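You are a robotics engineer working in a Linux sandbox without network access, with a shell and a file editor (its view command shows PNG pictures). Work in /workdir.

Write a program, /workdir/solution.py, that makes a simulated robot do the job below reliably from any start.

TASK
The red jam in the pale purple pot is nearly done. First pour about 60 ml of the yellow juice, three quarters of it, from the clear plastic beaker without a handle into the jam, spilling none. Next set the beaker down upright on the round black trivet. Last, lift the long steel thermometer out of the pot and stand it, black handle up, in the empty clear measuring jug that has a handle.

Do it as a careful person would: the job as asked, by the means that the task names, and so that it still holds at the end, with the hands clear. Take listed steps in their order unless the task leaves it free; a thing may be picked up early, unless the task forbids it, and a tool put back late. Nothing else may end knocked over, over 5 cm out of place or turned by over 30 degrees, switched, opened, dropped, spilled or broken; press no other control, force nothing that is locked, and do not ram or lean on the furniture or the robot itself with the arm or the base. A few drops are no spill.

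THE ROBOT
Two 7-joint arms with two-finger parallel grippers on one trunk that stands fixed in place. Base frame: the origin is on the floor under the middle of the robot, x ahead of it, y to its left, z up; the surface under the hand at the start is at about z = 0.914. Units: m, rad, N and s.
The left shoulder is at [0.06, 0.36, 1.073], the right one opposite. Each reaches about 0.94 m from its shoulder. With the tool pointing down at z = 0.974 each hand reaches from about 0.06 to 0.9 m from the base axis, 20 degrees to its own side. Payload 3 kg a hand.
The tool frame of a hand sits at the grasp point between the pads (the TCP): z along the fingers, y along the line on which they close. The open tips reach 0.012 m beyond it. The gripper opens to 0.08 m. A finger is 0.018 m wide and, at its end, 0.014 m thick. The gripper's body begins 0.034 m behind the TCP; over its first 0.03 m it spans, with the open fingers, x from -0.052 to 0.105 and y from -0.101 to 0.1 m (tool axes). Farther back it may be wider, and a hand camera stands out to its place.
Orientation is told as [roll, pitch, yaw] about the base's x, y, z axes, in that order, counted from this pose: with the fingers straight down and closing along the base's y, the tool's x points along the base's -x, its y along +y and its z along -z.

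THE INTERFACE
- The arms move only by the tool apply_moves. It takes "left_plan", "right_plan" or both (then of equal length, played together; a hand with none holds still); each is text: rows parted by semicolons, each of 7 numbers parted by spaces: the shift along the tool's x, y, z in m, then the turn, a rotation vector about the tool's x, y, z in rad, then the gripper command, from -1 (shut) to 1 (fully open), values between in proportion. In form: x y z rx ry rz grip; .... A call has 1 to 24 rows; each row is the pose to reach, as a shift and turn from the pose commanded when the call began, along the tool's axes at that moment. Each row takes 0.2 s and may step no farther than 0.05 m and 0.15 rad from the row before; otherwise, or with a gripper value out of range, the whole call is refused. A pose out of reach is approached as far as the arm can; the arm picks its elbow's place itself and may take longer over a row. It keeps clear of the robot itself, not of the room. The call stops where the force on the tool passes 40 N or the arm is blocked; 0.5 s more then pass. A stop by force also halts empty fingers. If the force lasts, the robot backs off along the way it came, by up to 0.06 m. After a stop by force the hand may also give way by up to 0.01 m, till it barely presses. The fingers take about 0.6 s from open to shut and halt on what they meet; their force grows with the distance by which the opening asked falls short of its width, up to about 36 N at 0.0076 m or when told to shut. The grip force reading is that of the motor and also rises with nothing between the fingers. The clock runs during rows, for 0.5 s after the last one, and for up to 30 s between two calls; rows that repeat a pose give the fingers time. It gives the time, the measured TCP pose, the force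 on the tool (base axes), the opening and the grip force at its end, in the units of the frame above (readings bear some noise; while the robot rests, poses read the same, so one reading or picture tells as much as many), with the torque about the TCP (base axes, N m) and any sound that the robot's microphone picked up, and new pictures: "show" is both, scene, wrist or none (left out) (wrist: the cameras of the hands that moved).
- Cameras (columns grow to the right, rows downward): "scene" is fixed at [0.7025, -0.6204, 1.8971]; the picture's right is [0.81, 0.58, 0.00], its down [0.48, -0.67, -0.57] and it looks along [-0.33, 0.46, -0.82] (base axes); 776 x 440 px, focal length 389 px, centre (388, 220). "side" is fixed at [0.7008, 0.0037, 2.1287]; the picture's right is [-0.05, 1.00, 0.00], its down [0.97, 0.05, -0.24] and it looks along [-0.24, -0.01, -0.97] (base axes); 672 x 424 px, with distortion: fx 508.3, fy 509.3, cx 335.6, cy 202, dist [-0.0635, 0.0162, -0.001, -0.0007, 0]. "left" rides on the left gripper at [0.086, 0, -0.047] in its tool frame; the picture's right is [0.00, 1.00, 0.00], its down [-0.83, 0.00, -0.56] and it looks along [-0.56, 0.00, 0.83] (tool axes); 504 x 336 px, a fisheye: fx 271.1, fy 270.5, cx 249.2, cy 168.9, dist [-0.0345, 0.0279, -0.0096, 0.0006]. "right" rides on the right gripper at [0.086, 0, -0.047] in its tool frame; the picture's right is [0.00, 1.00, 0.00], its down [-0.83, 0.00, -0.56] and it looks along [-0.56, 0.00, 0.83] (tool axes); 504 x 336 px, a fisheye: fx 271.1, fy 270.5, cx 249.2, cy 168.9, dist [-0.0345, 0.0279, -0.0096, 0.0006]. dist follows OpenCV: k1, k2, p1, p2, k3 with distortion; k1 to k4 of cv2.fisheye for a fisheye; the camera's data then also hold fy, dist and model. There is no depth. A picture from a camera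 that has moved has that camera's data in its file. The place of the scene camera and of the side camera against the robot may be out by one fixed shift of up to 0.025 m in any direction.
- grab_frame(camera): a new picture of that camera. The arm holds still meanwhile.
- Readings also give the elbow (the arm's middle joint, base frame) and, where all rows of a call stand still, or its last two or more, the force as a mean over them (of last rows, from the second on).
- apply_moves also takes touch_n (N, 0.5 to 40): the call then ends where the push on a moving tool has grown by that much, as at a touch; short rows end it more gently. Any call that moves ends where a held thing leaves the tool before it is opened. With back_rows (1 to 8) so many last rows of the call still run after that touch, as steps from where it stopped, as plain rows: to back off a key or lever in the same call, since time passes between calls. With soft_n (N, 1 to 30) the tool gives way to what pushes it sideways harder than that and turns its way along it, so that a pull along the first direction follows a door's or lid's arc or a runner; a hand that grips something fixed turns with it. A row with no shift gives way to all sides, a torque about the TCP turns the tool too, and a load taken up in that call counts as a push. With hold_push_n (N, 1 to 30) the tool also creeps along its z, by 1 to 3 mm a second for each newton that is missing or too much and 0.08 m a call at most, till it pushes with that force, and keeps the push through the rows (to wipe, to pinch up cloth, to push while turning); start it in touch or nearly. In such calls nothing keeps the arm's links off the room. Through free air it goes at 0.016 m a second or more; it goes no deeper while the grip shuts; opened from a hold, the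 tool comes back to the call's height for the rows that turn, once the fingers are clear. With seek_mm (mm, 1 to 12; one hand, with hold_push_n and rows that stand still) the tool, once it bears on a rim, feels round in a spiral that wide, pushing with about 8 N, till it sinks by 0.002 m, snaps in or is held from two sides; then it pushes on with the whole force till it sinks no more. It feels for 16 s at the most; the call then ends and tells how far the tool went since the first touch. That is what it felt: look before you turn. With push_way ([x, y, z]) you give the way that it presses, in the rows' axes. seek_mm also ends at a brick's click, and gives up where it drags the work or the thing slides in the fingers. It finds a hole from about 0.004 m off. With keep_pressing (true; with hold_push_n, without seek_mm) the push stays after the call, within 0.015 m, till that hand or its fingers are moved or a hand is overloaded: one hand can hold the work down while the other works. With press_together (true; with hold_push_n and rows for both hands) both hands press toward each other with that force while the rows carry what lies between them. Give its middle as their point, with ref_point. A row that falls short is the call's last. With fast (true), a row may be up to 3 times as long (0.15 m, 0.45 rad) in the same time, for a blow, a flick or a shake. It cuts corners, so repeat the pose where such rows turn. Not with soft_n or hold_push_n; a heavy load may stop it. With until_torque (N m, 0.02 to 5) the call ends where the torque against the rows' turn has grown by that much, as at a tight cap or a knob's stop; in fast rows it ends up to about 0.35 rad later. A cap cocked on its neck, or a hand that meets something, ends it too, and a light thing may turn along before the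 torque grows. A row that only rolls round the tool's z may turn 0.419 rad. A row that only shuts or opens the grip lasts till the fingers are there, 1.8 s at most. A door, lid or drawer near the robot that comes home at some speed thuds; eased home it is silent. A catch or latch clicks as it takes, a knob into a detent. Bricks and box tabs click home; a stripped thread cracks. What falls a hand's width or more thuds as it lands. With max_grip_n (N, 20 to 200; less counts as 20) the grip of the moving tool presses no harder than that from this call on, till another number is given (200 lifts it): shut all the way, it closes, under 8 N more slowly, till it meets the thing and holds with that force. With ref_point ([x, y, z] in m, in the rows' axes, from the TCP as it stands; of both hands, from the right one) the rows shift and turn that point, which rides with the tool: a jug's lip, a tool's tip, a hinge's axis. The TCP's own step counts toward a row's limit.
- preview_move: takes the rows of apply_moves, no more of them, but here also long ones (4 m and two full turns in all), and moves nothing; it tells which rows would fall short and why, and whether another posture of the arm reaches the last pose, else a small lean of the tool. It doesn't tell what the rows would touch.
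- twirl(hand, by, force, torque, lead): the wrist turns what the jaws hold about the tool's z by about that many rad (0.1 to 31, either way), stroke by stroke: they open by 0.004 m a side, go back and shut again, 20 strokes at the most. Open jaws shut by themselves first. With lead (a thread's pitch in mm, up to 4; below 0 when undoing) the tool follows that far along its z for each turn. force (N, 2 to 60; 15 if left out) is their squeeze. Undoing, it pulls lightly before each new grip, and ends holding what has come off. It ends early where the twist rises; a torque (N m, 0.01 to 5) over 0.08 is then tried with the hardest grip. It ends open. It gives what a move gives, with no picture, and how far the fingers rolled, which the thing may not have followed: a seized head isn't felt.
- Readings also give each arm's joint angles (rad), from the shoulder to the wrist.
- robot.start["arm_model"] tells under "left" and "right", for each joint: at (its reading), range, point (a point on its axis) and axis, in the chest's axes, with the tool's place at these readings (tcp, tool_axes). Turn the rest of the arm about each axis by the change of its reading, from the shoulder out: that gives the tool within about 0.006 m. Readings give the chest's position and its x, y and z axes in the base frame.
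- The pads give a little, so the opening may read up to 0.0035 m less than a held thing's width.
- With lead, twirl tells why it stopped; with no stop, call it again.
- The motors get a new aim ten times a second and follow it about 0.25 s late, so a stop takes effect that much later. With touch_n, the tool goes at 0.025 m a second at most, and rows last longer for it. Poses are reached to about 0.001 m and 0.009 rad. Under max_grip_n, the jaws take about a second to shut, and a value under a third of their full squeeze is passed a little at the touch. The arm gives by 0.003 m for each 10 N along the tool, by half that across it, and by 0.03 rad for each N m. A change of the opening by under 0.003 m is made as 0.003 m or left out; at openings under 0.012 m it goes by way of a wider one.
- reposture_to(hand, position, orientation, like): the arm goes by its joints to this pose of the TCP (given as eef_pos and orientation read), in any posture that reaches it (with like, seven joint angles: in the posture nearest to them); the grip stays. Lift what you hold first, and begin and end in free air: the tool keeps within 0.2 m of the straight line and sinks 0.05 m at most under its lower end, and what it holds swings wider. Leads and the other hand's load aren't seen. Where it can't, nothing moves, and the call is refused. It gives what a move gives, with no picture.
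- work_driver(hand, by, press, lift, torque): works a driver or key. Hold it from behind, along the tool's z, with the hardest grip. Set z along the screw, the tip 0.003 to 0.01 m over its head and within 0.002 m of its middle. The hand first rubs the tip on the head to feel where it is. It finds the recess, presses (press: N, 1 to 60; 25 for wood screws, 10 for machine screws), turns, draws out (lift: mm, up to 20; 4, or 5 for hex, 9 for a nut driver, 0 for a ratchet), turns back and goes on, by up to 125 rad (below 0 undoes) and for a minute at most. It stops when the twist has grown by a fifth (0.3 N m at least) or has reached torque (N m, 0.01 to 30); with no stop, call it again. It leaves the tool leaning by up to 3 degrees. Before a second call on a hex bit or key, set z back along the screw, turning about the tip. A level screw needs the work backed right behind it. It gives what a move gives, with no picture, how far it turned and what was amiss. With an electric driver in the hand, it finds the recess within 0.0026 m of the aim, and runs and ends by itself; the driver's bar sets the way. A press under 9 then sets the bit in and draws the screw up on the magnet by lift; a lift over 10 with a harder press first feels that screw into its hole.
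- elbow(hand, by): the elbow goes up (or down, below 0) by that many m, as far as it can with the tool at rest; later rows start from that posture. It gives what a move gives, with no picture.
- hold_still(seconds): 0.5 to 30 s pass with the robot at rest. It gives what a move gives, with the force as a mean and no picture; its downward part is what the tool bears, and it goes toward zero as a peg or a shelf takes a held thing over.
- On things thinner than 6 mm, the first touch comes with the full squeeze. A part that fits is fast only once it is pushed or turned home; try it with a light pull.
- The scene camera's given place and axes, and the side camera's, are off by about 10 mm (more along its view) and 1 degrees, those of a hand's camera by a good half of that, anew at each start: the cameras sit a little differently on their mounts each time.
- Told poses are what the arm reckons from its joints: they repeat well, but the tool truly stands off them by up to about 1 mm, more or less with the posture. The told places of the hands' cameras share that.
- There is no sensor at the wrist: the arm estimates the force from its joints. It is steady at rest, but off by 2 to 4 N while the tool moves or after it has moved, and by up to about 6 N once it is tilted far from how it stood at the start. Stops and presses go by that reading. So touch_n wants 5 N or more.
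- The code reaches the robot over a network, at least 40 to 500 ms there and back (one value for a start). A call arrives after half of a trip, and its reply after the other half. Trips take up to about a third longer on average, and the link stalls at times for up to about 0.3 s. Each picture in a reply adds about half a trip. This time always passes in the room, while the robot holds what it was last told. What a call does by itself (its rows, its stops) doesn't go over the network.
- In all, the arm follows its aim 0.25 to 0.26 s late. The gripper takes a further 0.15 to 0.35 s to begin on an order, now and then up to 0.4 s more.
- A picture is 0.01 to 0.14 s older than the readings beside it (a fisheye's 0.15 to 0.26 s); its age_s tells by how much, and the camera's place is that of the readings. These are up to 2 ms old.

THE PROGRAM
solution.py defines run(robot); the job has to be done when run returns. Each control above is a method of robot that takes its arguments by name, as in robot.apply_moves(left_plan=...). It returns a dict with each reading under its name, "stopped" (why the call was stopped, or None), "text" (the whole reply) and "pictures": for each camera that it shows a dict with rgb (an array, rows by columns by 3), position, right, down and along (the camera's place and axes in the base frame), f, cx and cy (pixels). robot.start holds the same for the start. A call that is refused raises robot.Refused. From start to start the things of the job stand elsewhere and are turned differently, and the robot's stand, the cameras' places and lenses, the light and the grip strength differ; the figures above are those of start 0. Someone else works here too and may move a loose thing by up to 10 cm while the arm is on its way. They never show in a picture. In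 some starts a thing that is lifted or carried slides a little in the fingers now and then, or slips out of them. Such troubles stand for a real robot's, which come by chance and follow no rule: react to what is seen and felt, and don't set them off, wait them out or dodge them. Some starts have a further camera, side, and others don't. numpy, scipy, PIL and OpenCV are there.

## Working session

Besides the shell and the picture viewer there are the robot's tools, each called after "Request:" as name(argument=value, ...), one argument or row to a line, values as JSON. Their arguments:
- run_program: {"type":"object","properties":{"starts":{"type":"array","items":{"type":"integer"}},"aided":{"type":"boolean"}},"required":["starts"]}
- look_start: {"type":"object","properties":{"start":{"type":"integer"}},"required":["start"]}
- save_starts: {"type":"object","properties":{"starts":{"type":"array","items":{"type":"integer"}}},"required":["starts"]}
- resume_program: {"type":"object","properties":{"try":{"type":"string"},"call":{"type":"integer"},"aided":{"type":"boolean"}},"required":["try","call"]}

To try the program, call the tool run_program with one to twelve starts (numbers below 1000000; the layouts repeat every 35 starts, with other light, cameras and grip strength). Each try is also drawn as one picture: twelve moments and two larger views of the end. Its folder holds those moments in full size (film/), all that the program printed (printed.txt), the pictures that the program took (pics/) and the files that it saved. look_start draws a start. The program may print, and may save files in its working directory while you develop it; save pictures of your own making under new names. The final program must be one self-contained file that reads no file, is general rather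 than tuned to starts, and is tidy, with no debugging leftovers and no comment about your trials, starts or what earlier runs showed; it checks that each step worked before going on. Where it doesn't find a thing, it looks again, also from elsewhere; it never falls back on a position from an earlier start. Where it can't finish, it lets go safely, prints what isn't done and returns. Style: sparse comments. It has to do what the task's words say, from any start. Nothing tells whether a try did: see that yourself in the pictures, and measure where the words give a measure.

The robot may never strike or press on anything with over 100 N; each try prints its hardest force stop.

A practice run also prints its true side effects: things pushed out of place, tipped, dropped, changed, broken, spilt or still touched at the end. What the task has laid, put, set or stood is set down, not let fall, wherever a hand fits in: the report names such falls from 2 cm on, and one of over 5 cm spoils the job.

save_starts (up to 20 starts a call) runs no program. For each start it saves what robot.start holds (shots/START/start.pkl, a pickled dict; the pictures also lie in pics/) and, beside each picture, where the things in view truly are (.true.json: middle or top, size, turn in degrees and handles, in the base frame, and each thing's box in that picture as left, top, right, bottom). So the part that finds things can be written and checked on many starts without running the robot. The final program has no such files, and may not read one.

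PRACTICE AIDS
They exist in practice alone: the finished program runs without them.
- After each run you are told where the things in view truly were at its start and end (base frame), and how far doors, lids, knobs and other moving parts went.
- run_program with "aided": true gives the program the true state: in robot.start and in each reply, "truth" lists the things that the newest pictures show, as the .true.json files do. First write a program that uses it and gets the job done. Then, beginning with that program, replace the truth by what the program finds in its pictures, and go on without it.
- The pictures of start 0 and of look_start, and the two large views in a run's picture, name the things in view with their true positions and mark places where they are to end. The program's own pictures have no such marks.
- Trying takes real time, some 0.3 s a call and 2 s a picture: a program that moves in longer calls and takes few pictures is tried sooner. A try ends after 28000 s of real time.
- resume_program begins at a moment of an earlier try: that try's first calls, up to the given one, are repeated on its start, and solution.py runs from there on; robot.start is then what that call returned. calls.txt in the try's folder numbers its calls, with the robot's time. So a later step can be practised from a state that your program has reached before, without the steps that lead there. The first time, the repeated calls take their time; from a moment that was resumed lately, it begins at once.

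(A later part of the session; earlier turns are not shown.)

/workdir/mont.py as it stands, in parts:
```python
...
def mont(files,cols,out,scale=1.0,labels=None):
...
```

Request:
run_program(
  starts=[2064,2065,2066,2067,2068,2069,2070,2071,2072,2073,2074,2075],
  aided=false,
)

```text
start 2064: the program ran to its end; ended at 246 s after 155 calls; force stops 0; side effects: spilled 2 ml, and the words allow no drop; picture: runs/046_start2064/film.png
truly, at the start (base frame, m): measuring beaker middle [0.609, 0.239, 0.965], turned -91.0 degrees; jam pot middle [0.426, -0.052, 0.975], turned 81.0 degrees; trivet top [0.377, 0.398, 0.932], turned 108.0 degrees; jam thermometer middle [0.304, 0.013, 1.08], turned 61.0 degrees; measuring jug top [0.368, -0.369, 0.918], turned -66.0 degrees; dotted spatula middle [0.44, -0.158, 1.015], turned -172.0 degrees; jar lid middle [0.745, 0.18, 0.994], turned -80.0 degrees; thermometer clip middle [0.305, 0.017, 1.024], turned to -7.7 degrees (shut -19.0, open 25.0); trivet middle [0.377, 0.398, 0.923], turned 108.0 degrees; open canning jar middle [0.745, 0.28, 0.956], turned -60.0 degrees; capped canning jar middle [0.745, 0.18, 0.956], turned -80.0 degrees; spoon rest middle [0.675, 0.4, 0.928], turned -6.0 degrees; dial middle [0.755, 0.065, 0.962], turned to 0.0 degrees (shut 0.0, open 355.0)
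truly, at the end (base frame, m): measuring beaker middle [0.376, 0.398, 0.983], turned 102.0 degrees; jam pot middle [0.426, -0.052, 0.975], turned 81.0 degrees; trivet top [0.377, 0.398, 0.932], turned 108.0 degrees; jam thermometer middle [0.367, -0.324, 1.082], turned 179.0 degrees; measuring jug top [0.368, -0.368, 0.918], turned -67.0 degrees; dotted spatula middle [0.44, -0.158, 1.015], turned -171.0 degrees; thermometer clip middle [0.363, -0.336, 1.028], turned to -19.0 degrees (shut -19.0, open 25.0); trivet middle [0.377, 0.398, 0.923], turned 108.0 degrees; measuring jug middle [0.373, -0.382, 0.986], turned -67.0 degrees
truly, parts that move: thermometer clip turns from -19 (shut) to 25 (open) degrees: -7.7 at the start, -19 to -7.7 on the way, -19 at the end; dial turns from 0 (shut) to 355 (open) degrees: 0 at the start, 0 to 0 on the way, 0 at the end; front right burner knob turns from 0 (shut) to 165 (open) degrees: 0 at the start, 0 to 0 on the way, 0 at the end
Done; about 59 of 76 ml of juice were poured.

start 2065: the program ran to its end; ended at 253 s after 147 calls; force stops 0; side effects: none; picture: runs/046_start2065/film.png
truly, at the start (base frame, m): measuring beaker middle [0.409, 0.172, 0.965], turned -84.0 degrees; jam pot middle [0.549, -0.129, 0.975], turned 3.0 degrees; trivet top [0.448, 0.469, 0.932], turned -57.0 degrees; jam thermometer middle [0.586, 0.004, 1.08], turned -16.0 degrees; measuring jug top [0.501, -0.487, 0.918], turned -166.0 degrees; thermometer clip middle [0.59, 0.004, 1.024], turned to -7.7 degrees (shut -19.0, open 25.0); dotted spatula middle [0.448, -0.166, 1.015], turned 111.0 degrees; jar lid middle [0.795, 0.18, 0.994], turned -80.0 degrees; capped canning jar middle [0.795, 0.18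, 0.956], turned -80.0 degrees; open canning jar middle [0.795, 0.28, 0.956], turned -60.0 degrees; dial middle [0.805, 0.065, 0.962], turned to 0.0 degrees (shut 0.0, open 355.0)
truly, at the end (base frame, m): measuring beaker middle [0.448, 0.469, 0.983], turned 113.0 degrees; jam pot middle [0.549, -0.129, 0.975], turned 3.0 degrees; trivet top [0.448, 0.469, 0.932], turned -57.0 degrees; jam thermometer middle [0.497, -0.447, 1.065], turned -170.0 degrees; measuring jug top [0.501, -0.487, 0.918], turned -166.0 degrees; thermometer clip middle [0.499, -0.479, 1.02], turned to -19.0 degrees (shut -19.0, open 25.0); measuring jug middle [0.487, -0.491, 0.986], turned -166.0 degrees; trivet middle [0.448, 0.469, 0.923], turned -57.0 degrees
truly, parts that move: thermometer clip turns from -19 (shut) to 25 (open) degrees: -7.7 at the start, -19 to -7.7 on the way, -19 at the end; dial turns from 0 (shut) to 355 (open) degrees: 0 at the start, 0 to 0 on the way, 0 at the end; drawer cabinet top drawer slides from 0 (shut) to 400 (open) mm: 0 at the start, 0 to 0 on the way, 0 at the end; wide cabinet drawer slides from 0 (shut) to 400 (open) mm: 0 at the start, 0 to 0 on the way, 0 at the end; front right burner knob turns from 0 (shut) to 165 (open) degrees: 0 at the start, 0 to 0 on the way, 0 at the end
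Done; about 60 of 78 ml of juice were poured.

start 2066: the program ran to its end; ended at 257 s after 137 calls; force stops 0; side effects: none; picture: runs/046_start2066/film.png
truly, at the start (base frame, m): measuring beaker middle [0.42, 0.203, 0.965], turned 87.0 degrees; jam pot middle [0.43, -0.078, 0.975], turned -7.0 degrees; trivet top [0.381, 0.389, 0.932], turned 33.0 degrees; jam thermometer middle [0.491, 0.046, 1.08], turned -27.0 degrees; measuring jug top [0.429, -0.484, 0.918], turned -145.0 degrees; dotted spatula middle [0.324, -0.096, 1.015], turned 100.0 degrees; thermometer clip middle [0.495, 0.046, 1.024], turned to -7.7 degrees (shut -19.0, open 25.0); measuring jug middle [0.417, -0.493, 0.986], turned -145.0 degrees; strawberry middle [0.61, -0.37, 0.929], turned -90.0 degrees; strawberry middle [0.65, -0.42, 0.93], turned -23.0 degrees
truly, at the end (base frame, m): measuring beaker middle [0.38, 0.386, 0.983], turned -32.0 degrees; jam pot middle [0.43, -0.078, 0.975], turned -7.0 degrees; trivet top [0.381, 0.389, 0.932], turned 33.0 degrees; jam thermometer middle [0.426, -0.441, 1.081], turned -171.0 degrees; measuring jug top [0.429, -0.484, 0.918], turned -145.0 degrees; thermometer clip middle [0.424, -0.457, 1.028], turned to -19.0 degrees (shut -19.0, open 25.0); dotted spatula middle [0.324, -0.096, 1.015], turned 101.0 degrees; trivet middle [0.381, 0.389, 0.923], turned 33.0 degrees; measuring jug middle [0.417, -0.493, 0.986], turned -145.0 degrees
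truly, parts that move: thermometer clip turns from -19 (shut) to 25 (open) degrees: -7.7 at the start, -19 to -7.7 on the way, -19 at the end; drawer cabinet top drawer slides from 0 (shut) to 400 (open) mm: 0 at the start, 0 to 0 on the way, 0 at the end; dial turns from 0 (shut) to 355 (open) degrees: 0 at the start, 0 to 0 on the way, 0 at the end; wide cabinet drawer slides from 0 (shut) to 400 (open) mm: 0 at the start, 0 to 0 on the way, 0 at the end
Done; about 59 of 78 ml of juice were poured.

start 2067: the program ran to its end; ended at 217 s after 134 calls; force stops 0; side effects: none; picture: runs/046_start2067/film.png
truly, at the start (base frame, m): measuring beaker middle [0.358, 0.117, 0.965], turned -76.0 degrees; jam pot middle [0.395, -0.162, 0.975], turned 3.0 degrees; trivet top [0.328, 0.316, 0.932], turned -73.0 degrees; jam thermometer middle [0.433, -0.029, 1.08], turned -17.0 degrees; measuring jug top [0.311, -0.604, 0.918], turned -37.0 degrees; thermometer clip middle [0.437, -0.029, 1.024], turned to -7.7 degrees (shut -19.0, open 25.0); jar lid middle [0.695, 0.13, 0.994], turned -80.0 degrees; skimmer middle [0.942, -0.28, 1.257], turned -175.0 degrees; slotted spoon middle [0.942, -0.38, 1.267], turned 173.0 degrees; turner middle [0.94, -0.48, 1.266], turned 180.0 degrees; strawberry middle [0.56, -0.37, 0.929], turned -90.0 degrees; strawberry middle [0.6, -0.42, 0.93], turned -23.0 degrees; strawberry middle [0.64, -0.386, 0.927], turned 46.0 degrees; capped canning jar middle [0.695, 0.13, 0.956], turned -80.0 degrees; open canning jar middle [0.695, 0.23, 0.956], turned -60.0 degrees; strawberry middle [0.65, -0.455, 0.93], turned 178.0 degrees
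truly, at the end (base frame, m): measuring beaker middle [0.328, 0.317, 0.983], turned -167.0 degrees; jam pot middle [0.395, -0.162, 0.975], turned 3.0 degrees; trivet top [0.328, 0.316, 0.932], turned -73.0 degrees; jam thermometer middle [0.327, -0.563, 1.081], turned 158.0 degrees; measuring jug top [0.308, -0.602, 0.918], turned -40.0 degrees; dotted spatula middle [0.294, -0.198, 1.015], turned 111.0 degrees; canning pot lid middle [0.553, 0.838, 1.225], turned -76.0 degrees; measuring jug middle [0.319, -0.611, 0.986], turned -40.0 degrees; trivet middle [0.328, 0.316, 0.923], turned -73.0 degrees
truly, parts that move: thermometer clip turns from -19 (shut) to 25 (open) degrees: -7.7 at the start, -19 to -7.6 on the way, -19 at the end; dial turns from 0 (shut) to 355 (open) degrees: 0 at the start, 0 to 0 on the way, 0 at the end; drawer cabinet top drawer slides from 0 (shut) to 400 (open) mm: 0 at the start, 0 to 0 on the way, 0 at the end; kitchen scale tare button slides from 0 (shut) to 2 (open) mm: -0 at the start, -0 to -0 on the way, -0 at the end
Done; about 63 of 81 ml of juice were poured.

start 2068: the program ran to its end; ended at 216 s after 140 calls; force stops 0; side effects: spilled 2 ml, and the words allow no drop; picture: runs/046_start2068/film.png
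truly, at the start (base frame, m): measuring beaker middle [0.35, 0.24, 0.965], turned -90.0 degrees; jam pot middle [0.385, -0.015, 0.975], turned -87.0 degrees; trivet top [0.384, 0.587, 0.932], turned 93.0 degrees; jam thermometer middle [0.519, -0.051, 1.08], turned -106.0 degrees; measuring jug top [0.421, -0.466, 0.918], turned -170.0 degrees; thermometer clip middle [0.519, -0.056, 1.024], turned to -7.7 degrees (shut -19.0, open 25.0); skimmer middle [0.942, -0.18, 1.257], turned -175.0 degrees; jar lid middle [0.695, 0.23, 0.994], turned -80.0 degrees; slotted spoon middle [0.942, -0.28, 1.267], turned 173.0 degrees; strawberry middle [0.56, -0.27, 0.929], turned -90.0 degrees; strawberry middle [0.6, -0.32, 0.93], turned -23.0 degrees; strawberry middle [0.64, -0.286, 0.927], turned 46.0 degrees; strawberry middle [0.55, -0.365, 0.929], turned 111.0 degrees; strawberry middle [0.65, -0.355, 0.93], turned 178.0 degrees; dotted spatula middle [0.348, 0.085, 1.015], turned 21.0 degrees; turner middle [0.94, -0.38, 1.266], turned 180.0 degrees
truly, at the end (base frame, m): measuring beaker middle [0.382, 0.588, 0.983], turned -96.0 degrees; jam pot middle [0.385, -0.015, 0.975], turned -87.0 degrees; trivet top [0.384, 0.587, 0.932], turned 93.0 degrees; jam thermometer middle [0.422, -0.426, 1.081], turned 178.0 degrees; measuring jug top [0.421, -0.466, 0.918], turned -170.0 degrees; trivet middle [0.384, 0.587, 0.923], turned 93.0 degrees; measuring jug middle [0.406, -0.469, 0.986], turned -170.0 degrees; strawberry middle [0.56, -0.27, 0.929], turned -90.0 degrees
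truly, parts that move: thermometer clip turns from -19 (shut) to 25 (open) degrees: -7.7 at the start, -7.7 to -7.7 on the way, -7.7 at the end; dial turns from 0 (shut) to 355 (open) degrees: 0 at the start, 0 to 0 on the way, 0 at the end; drawer cabinet top drawer slides from 0 (shut) to 400 (open) mm: 0 at the start, 0 to 0 on the way, 0 at the end; front right burner knob turns from 0 (shut) to 165 (open) degrees: 0 at the start, 0 to 0 on the way, 0 at the end; back right burner knob turns from 0 (shut) to 165 (open) degrees: 0 at the start, 0 to 0 on the way, 0 at the end; kitchen scale tare button slides from 0 (shut) to 2 (open) mm: -0 at the start, -0 to -0 on the way, -0 at the end; wide cabinet drawer slides from 0 (shut) to 400 (open) mm: 0 at the start, 0 to 0 on the way, 0 at the end
Done; about 56 of 78 ml of juice were poured.

start 2069: the program ran to its end; ended at 228 s after 139 calls; force stops 0; side effects: none; picture: runs/046_start2069/film.png
truly, at the start (base frame, m): measuring beaker middle [0.642, 0.231, 0.965], turned -118.0 degrees; jam pot middle [0.482, -0.045, 0.975], turned -81.0 degrees; trivet top [0.462, 0.432, 0.932], turned -94.0 degrees; jam thermometer middle [0.619, -0.067, 1.08], turned -100.0 degrees; measuring jug top [0.433, -0.449, 0.918], turned -20.0 degrees; dotted spatula middle [0.434, 0.051, 1.015], turned 27.0 degrees; trivet middle [0.462, 0.432, 0.923], turned -94.0 degrees; jar lid middle [0.795, 0.18, 0.994], turned -80.0 degrees; open canning jar middle [0.795, 0.28, 0.956], turned -60.0 degrees; spoon rest middle [0.725, 0.4, 0.928], turned -6.0 degrees; capped canning jar middle [0.795, 0.18, 0.956], turned -80.0 degrees
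truly, at the end (base frame, m): measuring beaker middle [0.461, 0.433, 0.983], turned -165.0 degrees; jam pot middle [0.482, -0.045, 0.975], turned -81.0 degrees; trivet top [0.462, 0.432, 0.932], turned -94.0 degrees; jam thermometer middle [0.435, -0.407, 1.082], turned -178.0 degrees; measuring jug top [0.433, -0.449, 0.918], turned -20.0 degrees; thermometer clip middle [0.432, -0.419, 1.028], turned to -19.0 degrees (shut -19.0, open 25.0); trivet middle [0.462, 0.432, 0.923], turned -94.0 degrees; measuring jug middle [0.447, -0.454, 0.986], turned -20.0 degrees; dotted spatula middle [0.434, 0.051, 1.015], turned 28.0 degrees
truly, parts that move: dial turns from 0 (shut) to 355 (open) degrees: 0 at the start, 0 to 0 on the way, 0 at the end; drawer cabinet top drawer slides from 0 (shut) to 400 (open) mm: 0 at the start, 0 to 0 on the way, 0 at the end; thermometer clip turns from -19 (shut) to 25 (open) degrees: -7.7 at the start, -19 to -7.7 on the way, -19 at the end; front right burner knob turns from 0 (shut) to 165 (open) degrees: 0 at the start, 0 to 0 on the way, 0 at the end; back right burner knob turns from 0 (shut) to 165 (open) degrees: 0 at the start, 0 to 0 on the way, 0 at the end; wide cabinet drawer slides from 0 (shut) to 400 (open) mm: 0 at the start, 0 to 0 on the way, 0 at the end
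Done; about 60 of 80 ml of juice were poured.

start 2070: the program ran to its end; ended at 214 s after 138 calls; force stops 0; side effects: none; picture: runs/046_start2070/film.png
truly, at the start (base frame, m): measuring beaker middle [0.386, 0.184, 0.965], turned -78.0 degrees; jam pot middle [0.513, -0.033, 0.975], turned -3.0 degrees; trivet top [0.386, 0.457, 0.932], turned 10.0 degrees; jam thermometer middle [0.563, 0.096, 1.08], turned -22.0 degrees; measuring jug top [0.429, -0.522, 0.918], turned 118.0 degrees; dotted spatula middle [0.409, -0.06, 1.015], turned 105.0 degrees; thermometer clip middle [0.567, 0.096, 1.024], turned to -7.7 degrees (shut -19.0, open 25.0); strawberry middle [0.61, -0.32, 0.929], turned -90.0 degrees
truly, at the end (base frame, m): measuring beaker middle [0.387, 0.457, 0.983], turned 178.0 degrees; jam pot middle [0.513, -0.033, 0.975], turned -3.0 degrees; trivet top [0.386, 0.457, 0.932], turned 10.0 degrees; jam thermometer middle [0.419, -0.482, 1.082], turned -163.0 degrees; measuring jug top [0.429, -0.522, 0.918], turned 118.0 degrees; trivet middle [0.386, 0.457, 0.923], turned 10.0 degrees; dotted spatula middle [0.409, -0.06, 1.015], turned 106.0 degrees; measuring jug middle [0.422, -0.509, 0.986], turned 118.0 degrees
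truly, parts that move: thermometer clip turns from -19 (shut) to 25 (open) degrees: -7.7 at the start, -19 to -7.6 on the way, -19 at the end; dial turns from 0 (shut) to 355 (open) degrees: 0 at the start, 0 to 0 on the way, 0 at the end; front right burner knob turns from 0 (shut) to 165 (open) degrees: 0 at the start, 0 to 0 on the way, 0 at the end; kitchen scale tare button slides from 0 (shut) to 2 (open) mm: -0 at the start, -0 to -0 on the way, -0 at the end
Done; about 60 of 79 ml of juice were poured.

start 2071: the program ran to its end; ended at 224 s after 133 calls; force stops 0; side effects: none; picture: runs/046_start2071/film.png
truly, at the start (base frame, m): measuring beaker middle [0.408, 0.283, 0.965], turned 21.0 degrees; jam pot middle [0.456, -0.013, 0.975], turned -28.0 degrees; trivet top [0.397, 0.519, 0.932], turned 93.0 degrees; jam thermometer middle [0.557, 0.082, 1.08], turned -48.0 degrees; measuring jug top [0.448, -0.472, 0.918], turned 102.0 degrees; thermometer clip middle [0.561, 0.08, 1.024], turned to -7.7 degrees (shut -19.0, open 25.0); jar lid middle [0.745, 0.23, 0.994], turned -80.0 degrees; dotted spatula middle [0.351, 0.008, 1.015], turned 79.0 degrees; open canning jar middle [0.745, 0.33, 0.956], turned -60.0 degrees; spoon rest middle [0.675, 0.45, 0.928], turned -6.0 degrees; trivet middle [0.397, 0.519, 0.923], turned 93.0 degrees; capped canning jar middle [0.745, 0.23, 0.956], turned -80.0 degrees; strawberry middle [0.61, -0.27, 0.929], turned -90.0 degrees
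truly, at the end (base frame, m): measuring beaker middle [0.397, 0.52, 0.983], turned 16.0 degrees; jam pot middle [0.456, -0.013, 0.975], turned -28.0 degrees; trivet top [0.397, 0.519, 0.932], turned 93.0 degrees; jam thermometer middle [0.452, -0.43, 1.081], turned -180.0 degrees; measuring jug top [0.448, -0.472, 0.918], turned 102.0 degrees; thermometer clip middle [0.448, -0.444, 1.028], turned to -19.0 degrees (shut -19.0, open 25.0); trivet middle [0.397, 0.519, 0.923], turned 93.0 degrees; measuring jug middle [0.445, -0.458, 0.986], turned 102.0 degrees; dotted spatula middle [0.351, 0.008, 1.015], turned 80.0 degrees
truly, parts that move: thermometer clip turns from -19 (shut) to 25 (open) degrees: -7.7 at the start, -19 to -7.7 on the way, -19 at the end; drawer cabinet top drawer slides from 0 (shut) to 400 (open) mm: 0 at the start, 0 to 0 on the way, 0 at the end; dial turns from 0 (shut) to 355 (open) degrees: 0 at the start, 0 to 0 on the way, 0 at the end; front right burner knob turns from 0 (shut) to 165 (open) degrees: 0 at the start, 0 to 0 on the way, 0 at the end; back right burner knob turns from 0 (shut) to 165 (open) degrees: 0 at the start, 0 to 0 on the way, 0 at the end; kitchen scale tare button slides from 0 (shut) to 2 (open) mm: -0 at the start, -0 to -0 on the way, -0 at the end
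Done; about 60 of 79 ml of juice were poured.

start 2072: the program ran to its end; ended at 202 s after 137 calls; force stops 0; side effects: none; picture: runs/046_start2072/film.png
truly, at the start (base frame, m): measuring beaker middle [0.509, 0.196, 0.965], turned -109.0 degrees; jam pot middle [0.403, -0.078, 0.975], turned -87.0 degrees; trivet top [0.423, 0.408, 0.932], turned 3.0 degrees; jam thermometer middle [0.536, -0.116, 1.08], turned -107.0 degrees; measuring jug top [0.422, -0.557, 0.918], turned 2.0 degrees; dotted spatula middle [0.367, 0.023, 1.015], turned 20.0 degrees; thermometer clip middle [0.536, -0.12, 1.024], turned to -7.7 degrees (shut -19.0, open 25.0); strawberry middle [0.61, -0.32, 0.929], turned -90.0 degrees; jar lid middle [0.745, 0.18, 0.994], turned -80.0 degrees; skimmer middle [0.992, -0.23, 1.257], turned -175.0 degrees; slotted spoon middle [0.992, -0.33, 1.267], turned 173.0 degrees; strawberry middle [0.65, -0.37, 0.93], turned -23.0 degrees; strawberry middle [0.69, -0.336, 0.927], turned 46.0 degrees; strawberry middle [0.6, -0.415, 0.929], turned 111.0 degrees; strawberry middle [0.7, -0.405, 0.93], turned 178.0 degrees; capped canning jar middle [0.745, 0.18, 0.956], turned -80.0 degrees
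truly, at the end (base frame, m): measuring beaker middle [0.423, 0.407, 0.983], turned -139.0 degrees; jam pot middle [0.403, -0.078, 0.975], turned -87.0 degrees; trivet top [0.423, 0.408, 0.932], turned 3.0 degrees; jam thermometer middle [0.424, -0.515, 1.082], turned -179.0 degrees; measuring jug top [0.422, -0.557, 0.918], turned 2.0 degrees; trivet middle [0.423, 0.408, 0.923], turned 3.0 degrees; measuring jug middle [0.436, -0.556, 0.986], turned 2.0 degrees
truly, parts that move: thermometer clip turns from -19 (shut) to 25 (open) degrees: -7.7 at the start, -7.7 to -7.7 on the way, -7.7 at the end; cooktop light key slides from 0 (shut) to 2 (open) mm: -0 at the start, -0 to -0 on the way, -0 at the end; dial turns from 0 (shut) to 355 (open) degrees: 0 at the start, 0 to 0 on the way, 0 at the end; drawer cabinet top drawer slides from 0 (shut) to 400 (open) mm: 0 at the start, 0 to 0 on the way, 0 at the end; front right burner knob turns from 0 (shut) to 165 (open) degrees: 0 at the start, 0 to 0 on the way, 0 at the end; kitchen scale tare button slides from 0 (shut) to 2 (open) mm: -0 at the start, -0 to -0 on the way, -0 at the end
Done; about 61 of 80 ml of juice were poured.

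start 2073: the program ran to its end; ended at 214 s after 133 calls; force stops 0; side effects: none; picture: runs/046_start2073/film.png
truly, at the start (base frame, m): measuring beaker middle [0.4, 0.19, 0.965], turned -90.0 degrees; jam pot middle [0.48, -0.08, 0.975], turned -90.0 degrees; trivet top [0.38, 0.408, 0.932], turned 150.0 degrees; jam thermometer middle [0.611, -0.124, 1.08], turned -109.0 degrees; measuring jug top [0.474, -0.461, 0.918], turned -82.0 degrees; strawberry middle [0.61, -0.32, 0.929], turned -90.0 degrees; strawberry middle [0.65, -0.37, 0.93], turned -23.0 degrees; measuring jug middle [0.476, -0.476, 0.986], turned -82.0 degrees; strawberry middle [0.69, -0.336, 0.927], turned 46.0 degrees; dotted spatula middle [0.449, 0.022, 1.015], turned 18.0 degrees; strawberry middle [0.6, -0.415, 0.929], turned 111.0 degrees; strawberry middle [0.7, -0.405, 0.93], turned 178.0 degrees; skimmer middle [0.992, -0.23, 1.257], turned -175.0 degrees; bruised strawberry middle [0.659, -0.457, 0.927], turned -113.0 degrees; slotted spoon middle [0.992, -0.33, 1.267], turned 173.0 degrees
truly, at the end (base frame, m): measuring beaker middle [0.38, 0.409, 0.983], turned 155.0 degrees; jam pot middle [0.48, -0.08, 0.975], turned -90.0 degrees; trivet top [0.38, 0.408, 0.932], turned 150.0 degrees; jam thermometer middle [0.474, -0.417, 1.082], turned -177.0 degrees; measuring jug top [0.474, -0.461, 0.918], turned -82.0 degrees; trivet middle [0.38, 0.408, 0.923], turned 150.0 degrees; dotted spatula middle [0.449, 0.022, 1.015], turned 18.0 degrees; measuring jug middle [0.476, -0.476, 0.986], turned -82.0 degrees
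truly, parts that move: dial turns from 0 (shut) to 355 (open) degrees: 0 at the start, 0 to 0 on the way, 0 at the end; drawer cabinet top drawer slides from 0 (shut) to 400 (open) mm: 0 at the start, 0 to 0 on the way, 0 at the end; front right burner knob turns from 0 (shut) to 165 (open) degrees: 0 at the start, 0 to 0 on the way, 0 at the end; wide cabinet drawer slides from 0 (shut) to 400 (open) mm: 0 at the start, 0 to 0 on the way, 0 at the end
Done; about 60 of 80 ml of juice were poured.

start 2074: the program ran to its end; ended at 273 s after 140 calls; force stops 0; side effects: none; picture: runs/046_start2074/film.png
truly, at the start (base frame, m): measuring beaker middle [0.333, 0.227, 0.965], turned -11.0 degrees; jam pot middle [0.497, -0.023, 0.975], turned 7.0 degrees; trivet top [0.418, 0.457, 0.932], turned -100.0 degrees; jam thermometer middle [0.525, 0.113, 1.08], turned -13.0 degrees; measuring jug top [0.402, -0.544, 0.918], turned -175.0 degrees; thermometer clip middle [0.529, 0.113, 1.024], turned to -7.7 degrees (shut -19.0, open 25.0); dotted spatula middle [0.399, -0.066, 1.015], turned 114.0 degrees
truly, at the end (base frame, m): measuring beaker middle [0.418, 0.458, 0.983], turned -13.0 degrees; jam pot middle [0.497, -0.023, 0.975], turned 7.0 degrees; trivet top [0.418, 0.457, 0.932], turned -100.0 degrees; jam thermometer middle [0.411, -0.503, 1.081], turned 174.0 degrees; measuring jug top [0.402, -0.544, 0.918], turned -175.0 degrees; thermometer clip middle [0.406, -0.517, 1.028], turned to -19.0 degrees (shut -19.0, open 25.0); trivet middle [0.418, 0.457, 0.923], turned -100.0 degrees; dotted spatula middle [0.399, -0.066, 1.015], turned 115.0 degrees; measuring jug middle [0.387, -0.545, 0.986], turned -175.0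 degrees
truly, parts that move: thermometer clip turns from -19 (shut) to 25 (open) degrees: -7.7 at the start, -19 to -7.7 on the way, -19 at the end; dial turns from 0 (shut) to 355 (open) degrees: 0 at the start, 0 to 0 on the way, 0 at the end; front right burner knob turns from 0 (shut) to 165 (open) degrees: 0 at the start, 0 to 0 on the way, 0 at the end; kitchen scale tare button slides from 0 (shut) to 2 (open) mm: -0 at the start, -0 to -0 on the way, -0 at the end
Done; about 62 of 81 ml of juice were poured.

start 2075: the program ran to its end; ended at 234 s after 146 calls; force stops 0; side effects: none; picture: runs/046_start2075/film.png
truly, at the start (base frame, m): measuring beaker middle [0.616, 0.269, 0.965], turned 79.0 degrees; jam pot middle [0.415, 0.011, 0.975], turned -86.0 degrees; trivet top [0.393, 0.563, 0.932], turned 166.0 degrees; jam thermometer middle [0.549, -0.025, 1.08], turned -106.0 degrees; measuring jug top [0.356, -0.363, 0.918], turned 56.0 degrees; thermometer clip middle [0.549, -0.029, 1.024], turned to -7.7 degrees (shut -19.0, open 25.0); jar lid middle [0.745, 0.23, 0.994], turned -80.0 degrees; spoon rest middle [0.675, 0.45, 0.928], turned -6.0 degrees; open canning jar middle [0.745, 0.33, 0.956], turned -60.0 degrees; dotted spatula middle [0.377, 0.111, 1.015], turned 21.0 degrees; trivet middle [0.393, 0.563, 0.923], turned 166.0 degrees; capped canning jar middle [0.745, 0.23, 0.956], turned -80.0 degrees
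truly, at the end (base frame, m): measuring beaker middle [0.392, 0.564, 0.983], turned 42.0 degrees; jam pot middle [0.415, 0.011, 0.975], turned -86.0 degrees; trivet top [0.393, 0.563, 0.932], turned 166.0 degrees; jam thermometer middle [0.361, -0.322, 1.082], turned 180.0 degrees; measuring jug top [0.356, -0.363, 0.918], turned 56.0 degrees; trivet middle [0.393, 0.563, 0.923], turned 166.0 degrees; dotted spatula middle [0.377, 0.111, 1.015], turned 22.0 degrees; measuring jug middle [0.364, -0.351, 0.986], turned 56.0 degrees
truly, parts that move: thermometer clip turns from -19 (shut) to 25 (open) degrees: -7.7 at the start, -7.7 to -7.7 on the way, -7.7 at the end; dial turns from 0 (shut) to 355 (open) degrees: 0 at the start, 0 to 0 on the way, 0 at the end; drawer cabinet top drawer slides from 0 (shut) to 400 (open) mm: 0 at the start, 0 to 0 on the way, 0 at the end; front right burner knob turns from 0 (shut) to 165 (open) degrees: 0 at the start, 0 to 0 on the way, 0 at the end; back right burner knob turns from 0 (shut) to 165 (open) degrees: 0 at the start, 0 to 0 on the way, 0 at the end; wide cabinet drawer slides from 0 (shut) to 400 (open) mm: 0 at the start, 0 to 0 on the way, 0 at the end
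Done; about 63 of 80 ml of juice were poured.
```

```bash
cd /workdir; ls runs/046_start2064/pics runs/046_start2064/film runs/046_start2068/pics; cat mont.py; sed -n 50,110p runs/046_start2064/calls.txt | tr '\n' ';'; echo; sed -n 40,100p runs/046_start2068/calls.txt | tr '\n' ';'; cat t43.py
```

```text
runs/046_start2064/film:
00_0s.png
01_18s.png
02_35s.png
03_53s.png
04_71s.png
05_92s.png
06_107s.png
07_129s.png
08_156s.png
09_185s.png
10_218s.png
11_246s.png

runs/046_start2064/pics:
000_left.json
000_left.png
000_right.json
000_right.png
000_scene.json
000_scene.png
000_side.json
000_side.png
007_left.json
007_left.png
012_left.json
012_left.png
016_right.json
016_right.png
021_right.json
021_right.png
026_right.json
026_right.png
030_right.json
030_right.png
035_left.json
035_left.png
040_left.json
040_left.png
045_right.json
045_right.png
050_right.json
050_right.png
055_right.json
055_right.png
061_left.json
061_left.png
066_left.json
066_left.png
069_left.json
069_left.png
086_left.json
086_left.png
088_right.json
088_right.png
090_left.json
090_left.png
093_left.json
093_left.png
095_left.json
095_left.png
109_left.json
109_left.png
111_left.json
111_left.png
119_left.json
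119_left.png
121_left.json
121_left.png
123_left.json
123_left.png
134_left.json
134_left.png
136_left.json
136_left.png
144_right.json
144_right.png
150_right.json
150_right.png
154_right.json
154_right.png
159_right.json
159_right.png
169_right.json
169_right.png
184_right.json
184_right.png

runs/046_start2068/pics:
000_left.json
000_left.png
000_right.json
000_right.png
000_scene.json
000_scene.png
000_side.json
000_side.png
007_left.json
007_left.png
012_left.json
012_left.png
016_right.json
016_right.png
021_right.json
021_right.png
026_right.json
026_right.png
030_right.json
030_right.png
035_left.json
035_left.png
040_left.json
040_left.png
046_left.json
046_left.png
051_left.json
051_left.png
055_left.json
055_left.png
075_left.json
075_left.png
077_right.json
077_right.png
079_left.json
079_left.png
093_left.json
093_left.png
101_left.json
101_left.png
103_left.json
103_left.png
114_left.json
114_left.png
116_left.json
116_left.png
124_right.json
124_right.png
130_right.json
130_right.png
134_right.json
134_right.png
140_right.json
140_right.png
149_right.json
149_right.png
164_right.json
164_right.png
import cv2,numpy as np,sys
def mont(files,cols,out,scale=1.0,labels=None):
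    ims=[]
    for i,f in enumerate(files):
        im=cv2.imread(f) if isinstance(f,str) else f.copy()
        if scale!=1: im=cv2.resize(im,None,fx=scale,fy=scale,interpolation=cv2.INTER_AREA if scale<1 else cv2.INTER_CUBIC)
        if labels: cv2.putText(im,str(labels[i]),(4,16),0,0.55,(0,255,0),2)
        ims.append(im)
    h=max(i.shape[0] for i in ims);w=max(i.shape[1] for i in ims)
    rows=(len(ims)+cols-1)//cols
    M=np.zeros((rows*h,cols*w,3),np.uint8)
    for k,im in enumerate(ims): M[k//cols*h:k//cols*h+im.shape[0],k%cols*w:k%cols*w+im.shape[1]]=im
    cv2.imwrite(out,M)
50 58.9 s hold_still;51 59.0 s grab_frame;52 59.6 s preview_move;53 63.0 s apply_moves;54 64.2 s hold_still;55 64.3 s grab_frame;56 67.9 s apply_moves;57 69.0 s hold_still;58 69.2 s grab_frame;59 70.5 s apply_moves;60 71.8 s apply_moves;61 73.1 s apply_moves;62 74.5 s apply_moves;63 76.9 s apply_moves;64 83.2 s preview_move;65 87.4 s apply_moves;66 91.7 s apply_moves;67 95.9 s apply_moves;68 99.6 s apply_moves;69 100.7 s hold_still;70 100.9 s grab_frame;71 102.1 s hold_still;72 102.2 s grab_frame;73 104.0 s hold_still;74 104.1 s grab_frame;75 107.1 s hold_still;76 107.2 s grab_frame;77 110.2 s hold_still;78 110.3 s grab_frame;79 114.0 s apply_moves;80 115.6 s apply_moves;81 117.3 s apply_moves;82 118.9 s apply_moves;83 120.6 s apply_moves;84 122.2 s apply_moves;85 123.9 s apply_moves;86 126.0 s hold_still;87 129.1 s apply_moves;88 130.7 s hold_still;89 130.8 s grab_frame;90 133.9 s hold_still;91 134.0 s grab_frame;92 139.5 s apply_moves;93 140.3 s preview_move;94 143.9 s apply_moves;95 147.6 s apply_moves;96 148.7 s hold_still;97 148.9 s grab_frame;98 150.6 s hold_still;99 150.7 s grab_frame;100 152.8 s hold_still;101 153.0 s grab_frame;102 156.2 s apply_moves;103 159.8 s apply_moves;104 161.4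 s apply_moves;105 163.6 s apply_moves;106 165.4 s apply_moves;107 165.9 s preview_move;108 168.2 s apply_moves;109 169.3 s hold_still;110 169.5 s grab_frame;
40 46.1 s preview_move;41 50.9 s apply_moves;42 52.0 s hold_still;43 52.2 s grab_frame;44 55.7 s apply_moves;45 56.8 s hold_still;46 56.9 s grab_frame;47 58.9 s apply_moves;48 60.1 s apply_moves;49 61.3 s apply_moves;50 62.5 s apply_moves;51 63.7 s apply_moves;52 64.5 s apply_moves;53 65.7 s apply_moves;54 66.7 s apply_moves;55 67.7 s apply_moves;56 68.7 s apply_moves;57 71.1 s apply_moves;58 77.4 s preview_move;59 82.1 s apply_moves;60 85.7 s apply_moves;61 86.8 s hold_still;62 86.9 s grab_frame;63 88.1 s hold_still;64 88.2 s grab_frame;65 89.9 s hold_still;66 90.0 s grab_frame;67 93.6 s apply_moves;68 95.2 s apply_moves;69 96.8 s apply_moves;70 98.4 s apply_moves;71 100.0 s apply_moves;72 101.6 s apply_moves;73 103.2 s apply_moves;74 105.3 s hold_still;75 108.3 s apply_moves;76 109.9 s hold_still;77 110.0 s grab_frame;78 115.2 s apply_moves;79 116.1 s preview_move;80 119.8 s apply_moves;81 123.6 s apply_moves;82 124.7 s hold_still;83 124.9 s grab_frame;84 126.6 s hold_still;85 126.8 s grab_frame;86 130.0 s apply_moves;87 133.6 s apply_moves;88 135.0 s apply_moves;89 136.2 s apply_moves;90 138.0 s apply_moves;91 138.4 s preview_move;92 140.2 s apply_moves;93 141.3 s hold_still;94 141.4 s grab_frame;95 142.6 s hold_still;96 142.7 s grab_frame;97 143.0 s preview_move;98 145.8 s apply_moves;99 146.7 s elbow;100 147.0 s preview_move;import sys,glob,re
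sys.path.insert(0,'v')
from sol import *
from dev import load
def toolpose(pic):
    A=Rotation.from_matrix(np.stack([pic['right'],pic['down'],pic['along']],1)).as_matrix()
    R=A@CAMERA_AXES.T
    return np.array(pic['position'])-R@CAMERA_AT,R
for r in sorted(sum([glob.glob(p) for p in sys.argv[1:]],[])):
    fs=sorted(glob.glob(r+'/pics/*_left.png'))[1:]
    pics=[load(f) for f in fs]
    fix=find_mount([View(p) for p in pics[:4]])
    out=[]
    for f,p in zip(fs[7:],pics[7:]):
        pose=toolpose(p); h=pinched(1)
        lean=np.degrees(np.arccos((pose[1]@h[1])[2,2]))
        if 43<lean<55:
            ml,held,share=gauge(View(p,fix),pose,h,80 if lean<48 else 20,20)
            out.append('%s %.0f° ml%.1f %.2f z%.0f s%.0f'%(f[-12:-9],lean,ml,share,1000*(held[0]-h[0])[2],np.degrees(rotvec(held[1]@h[1].T)[1])))
    print(r[-4:],' | '.join(out),flush=True)
```

View /workdir/runs/046_start2068/film.png

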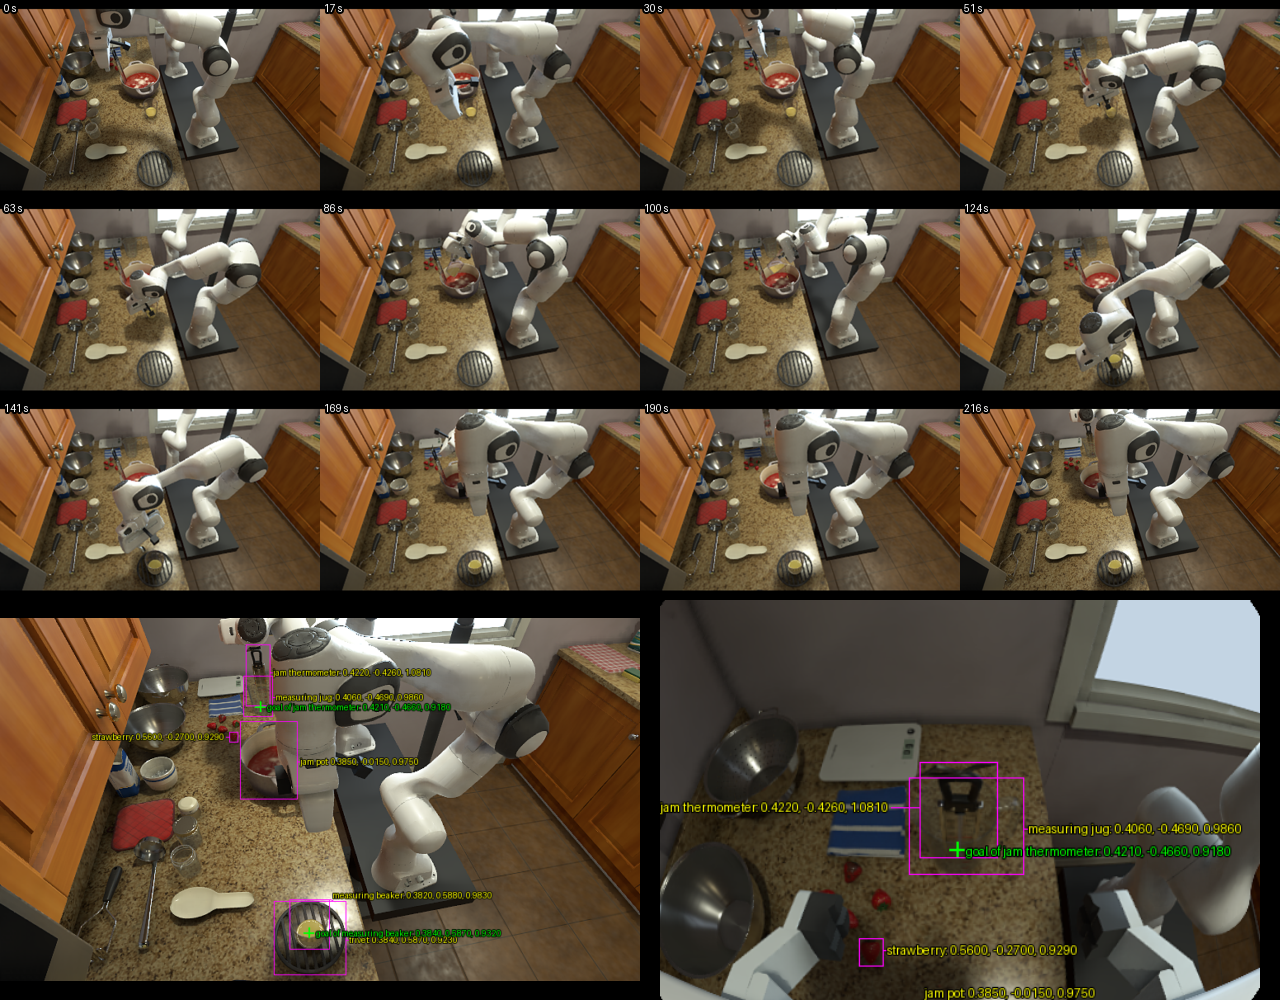

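```bash
cd /workdir && cp solution.py v/sol.py && python3 - <<'E'
from mont import mont
a='runs/046_start2064/pics/';b='runs/046_start2068/pics/'
f=[a+x+'.png' for x in ('086_left','088_right','109_left','119_left','134_left','144_right')]+[b+x+'.png' for x in ('075_left','077_right','093_left','101_left','114_left','124_right')]
mont(f,3,'v/m.png',1.0,[x[14:18]+' '+x[24:-4] for x in f])
E
python3 t43.py 'runs/046_*'
```

```text
2064 086 45° ml78.5 0.56 z1 s-1 | 090 45° ml76.9 0.61 z-0 s-0 | 093 45° ml77.3 0.62 z-0 s-0 | 095 45° ml76.9 0.59 z-0 s0 | 109 52° ml17.2 0.47 z1 s-2 | 111 52° ml17.1 0.58 z1 s-0
2065 078 45° ml80.6 0.82 z-0 s-0 | 082 45° ml79.8 0.83 z-1 s-0 | 096 52° ml19.7 0.76 z-1 s0
2066 077 45° ml79.4 0.74 z-1 s-0 | 081 45° ml80.0 0.70 z-1 s-1 | 095 52° ml21.4 0.65 z1 s-2
2067 065 45° ml80.0 0.74 z3 s-0 | 070 45° ml81.0 0.73 z3 s-1 | 085 52° ml18.2 0.79 z4 s-1
2068 075 45° ml77.3 0.73 z16 s-0 | 079 45° ml77.6 0.70 z16 s-0 | 093 52° ml21.9 0.85 z15 s-1
2069 076 45° ml79.9 0.65 z-0 s-1 | 080 45° ml80.2 0.70 z-0 s-1 | 096 52° ml20.7 0.73 z-1 s-0
2070 072 45° ml79.5 0.76 z0 s-0 | 077 45° ml79.5 0.82 z0 s-0 | 091 52° ml19.8 0.68 z0 s-1
2071 068 45° ml80.3 0.76 z-0 s-0 | 072 45° ml80.4 0.79 z0 s-1 | 087 52° ml19.3 0.83 z-0 s-0
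2072 070 45° ml80.2 0.76 z0 s-1 | 074 45° ml80.5 0.70 z1 s-0 | 089 52° ml19.1 0.44 z0 s0 | 092 52° ml19.2 0.47 z0 s-0
2073 068 45° ml81.9 0.61 z0 s-1 | 073 45° ml81.5 0.65 z0 s-0 | 089 52° ml20.3 0.71 z-0 s-0
2074 077 45° ml80.4 0.83 z1 s-0 | 081 45° ml80.7 0.73 z1 s-1 | 096 52° ml18.3 0.67 z0 s-1
2075 068 45° ml81.6 0.73 z1 s-1 | 072 45° ml81.7 0.74 z1 s-1 | 088 52° ml17.9 0.59 z2 s-1/workdir/t43.py:16: RuntimeWarning: invalid value encountered in arccos
  lean=np.degrees(np.arccos((pose[1]@h[1])[2,2]))
```

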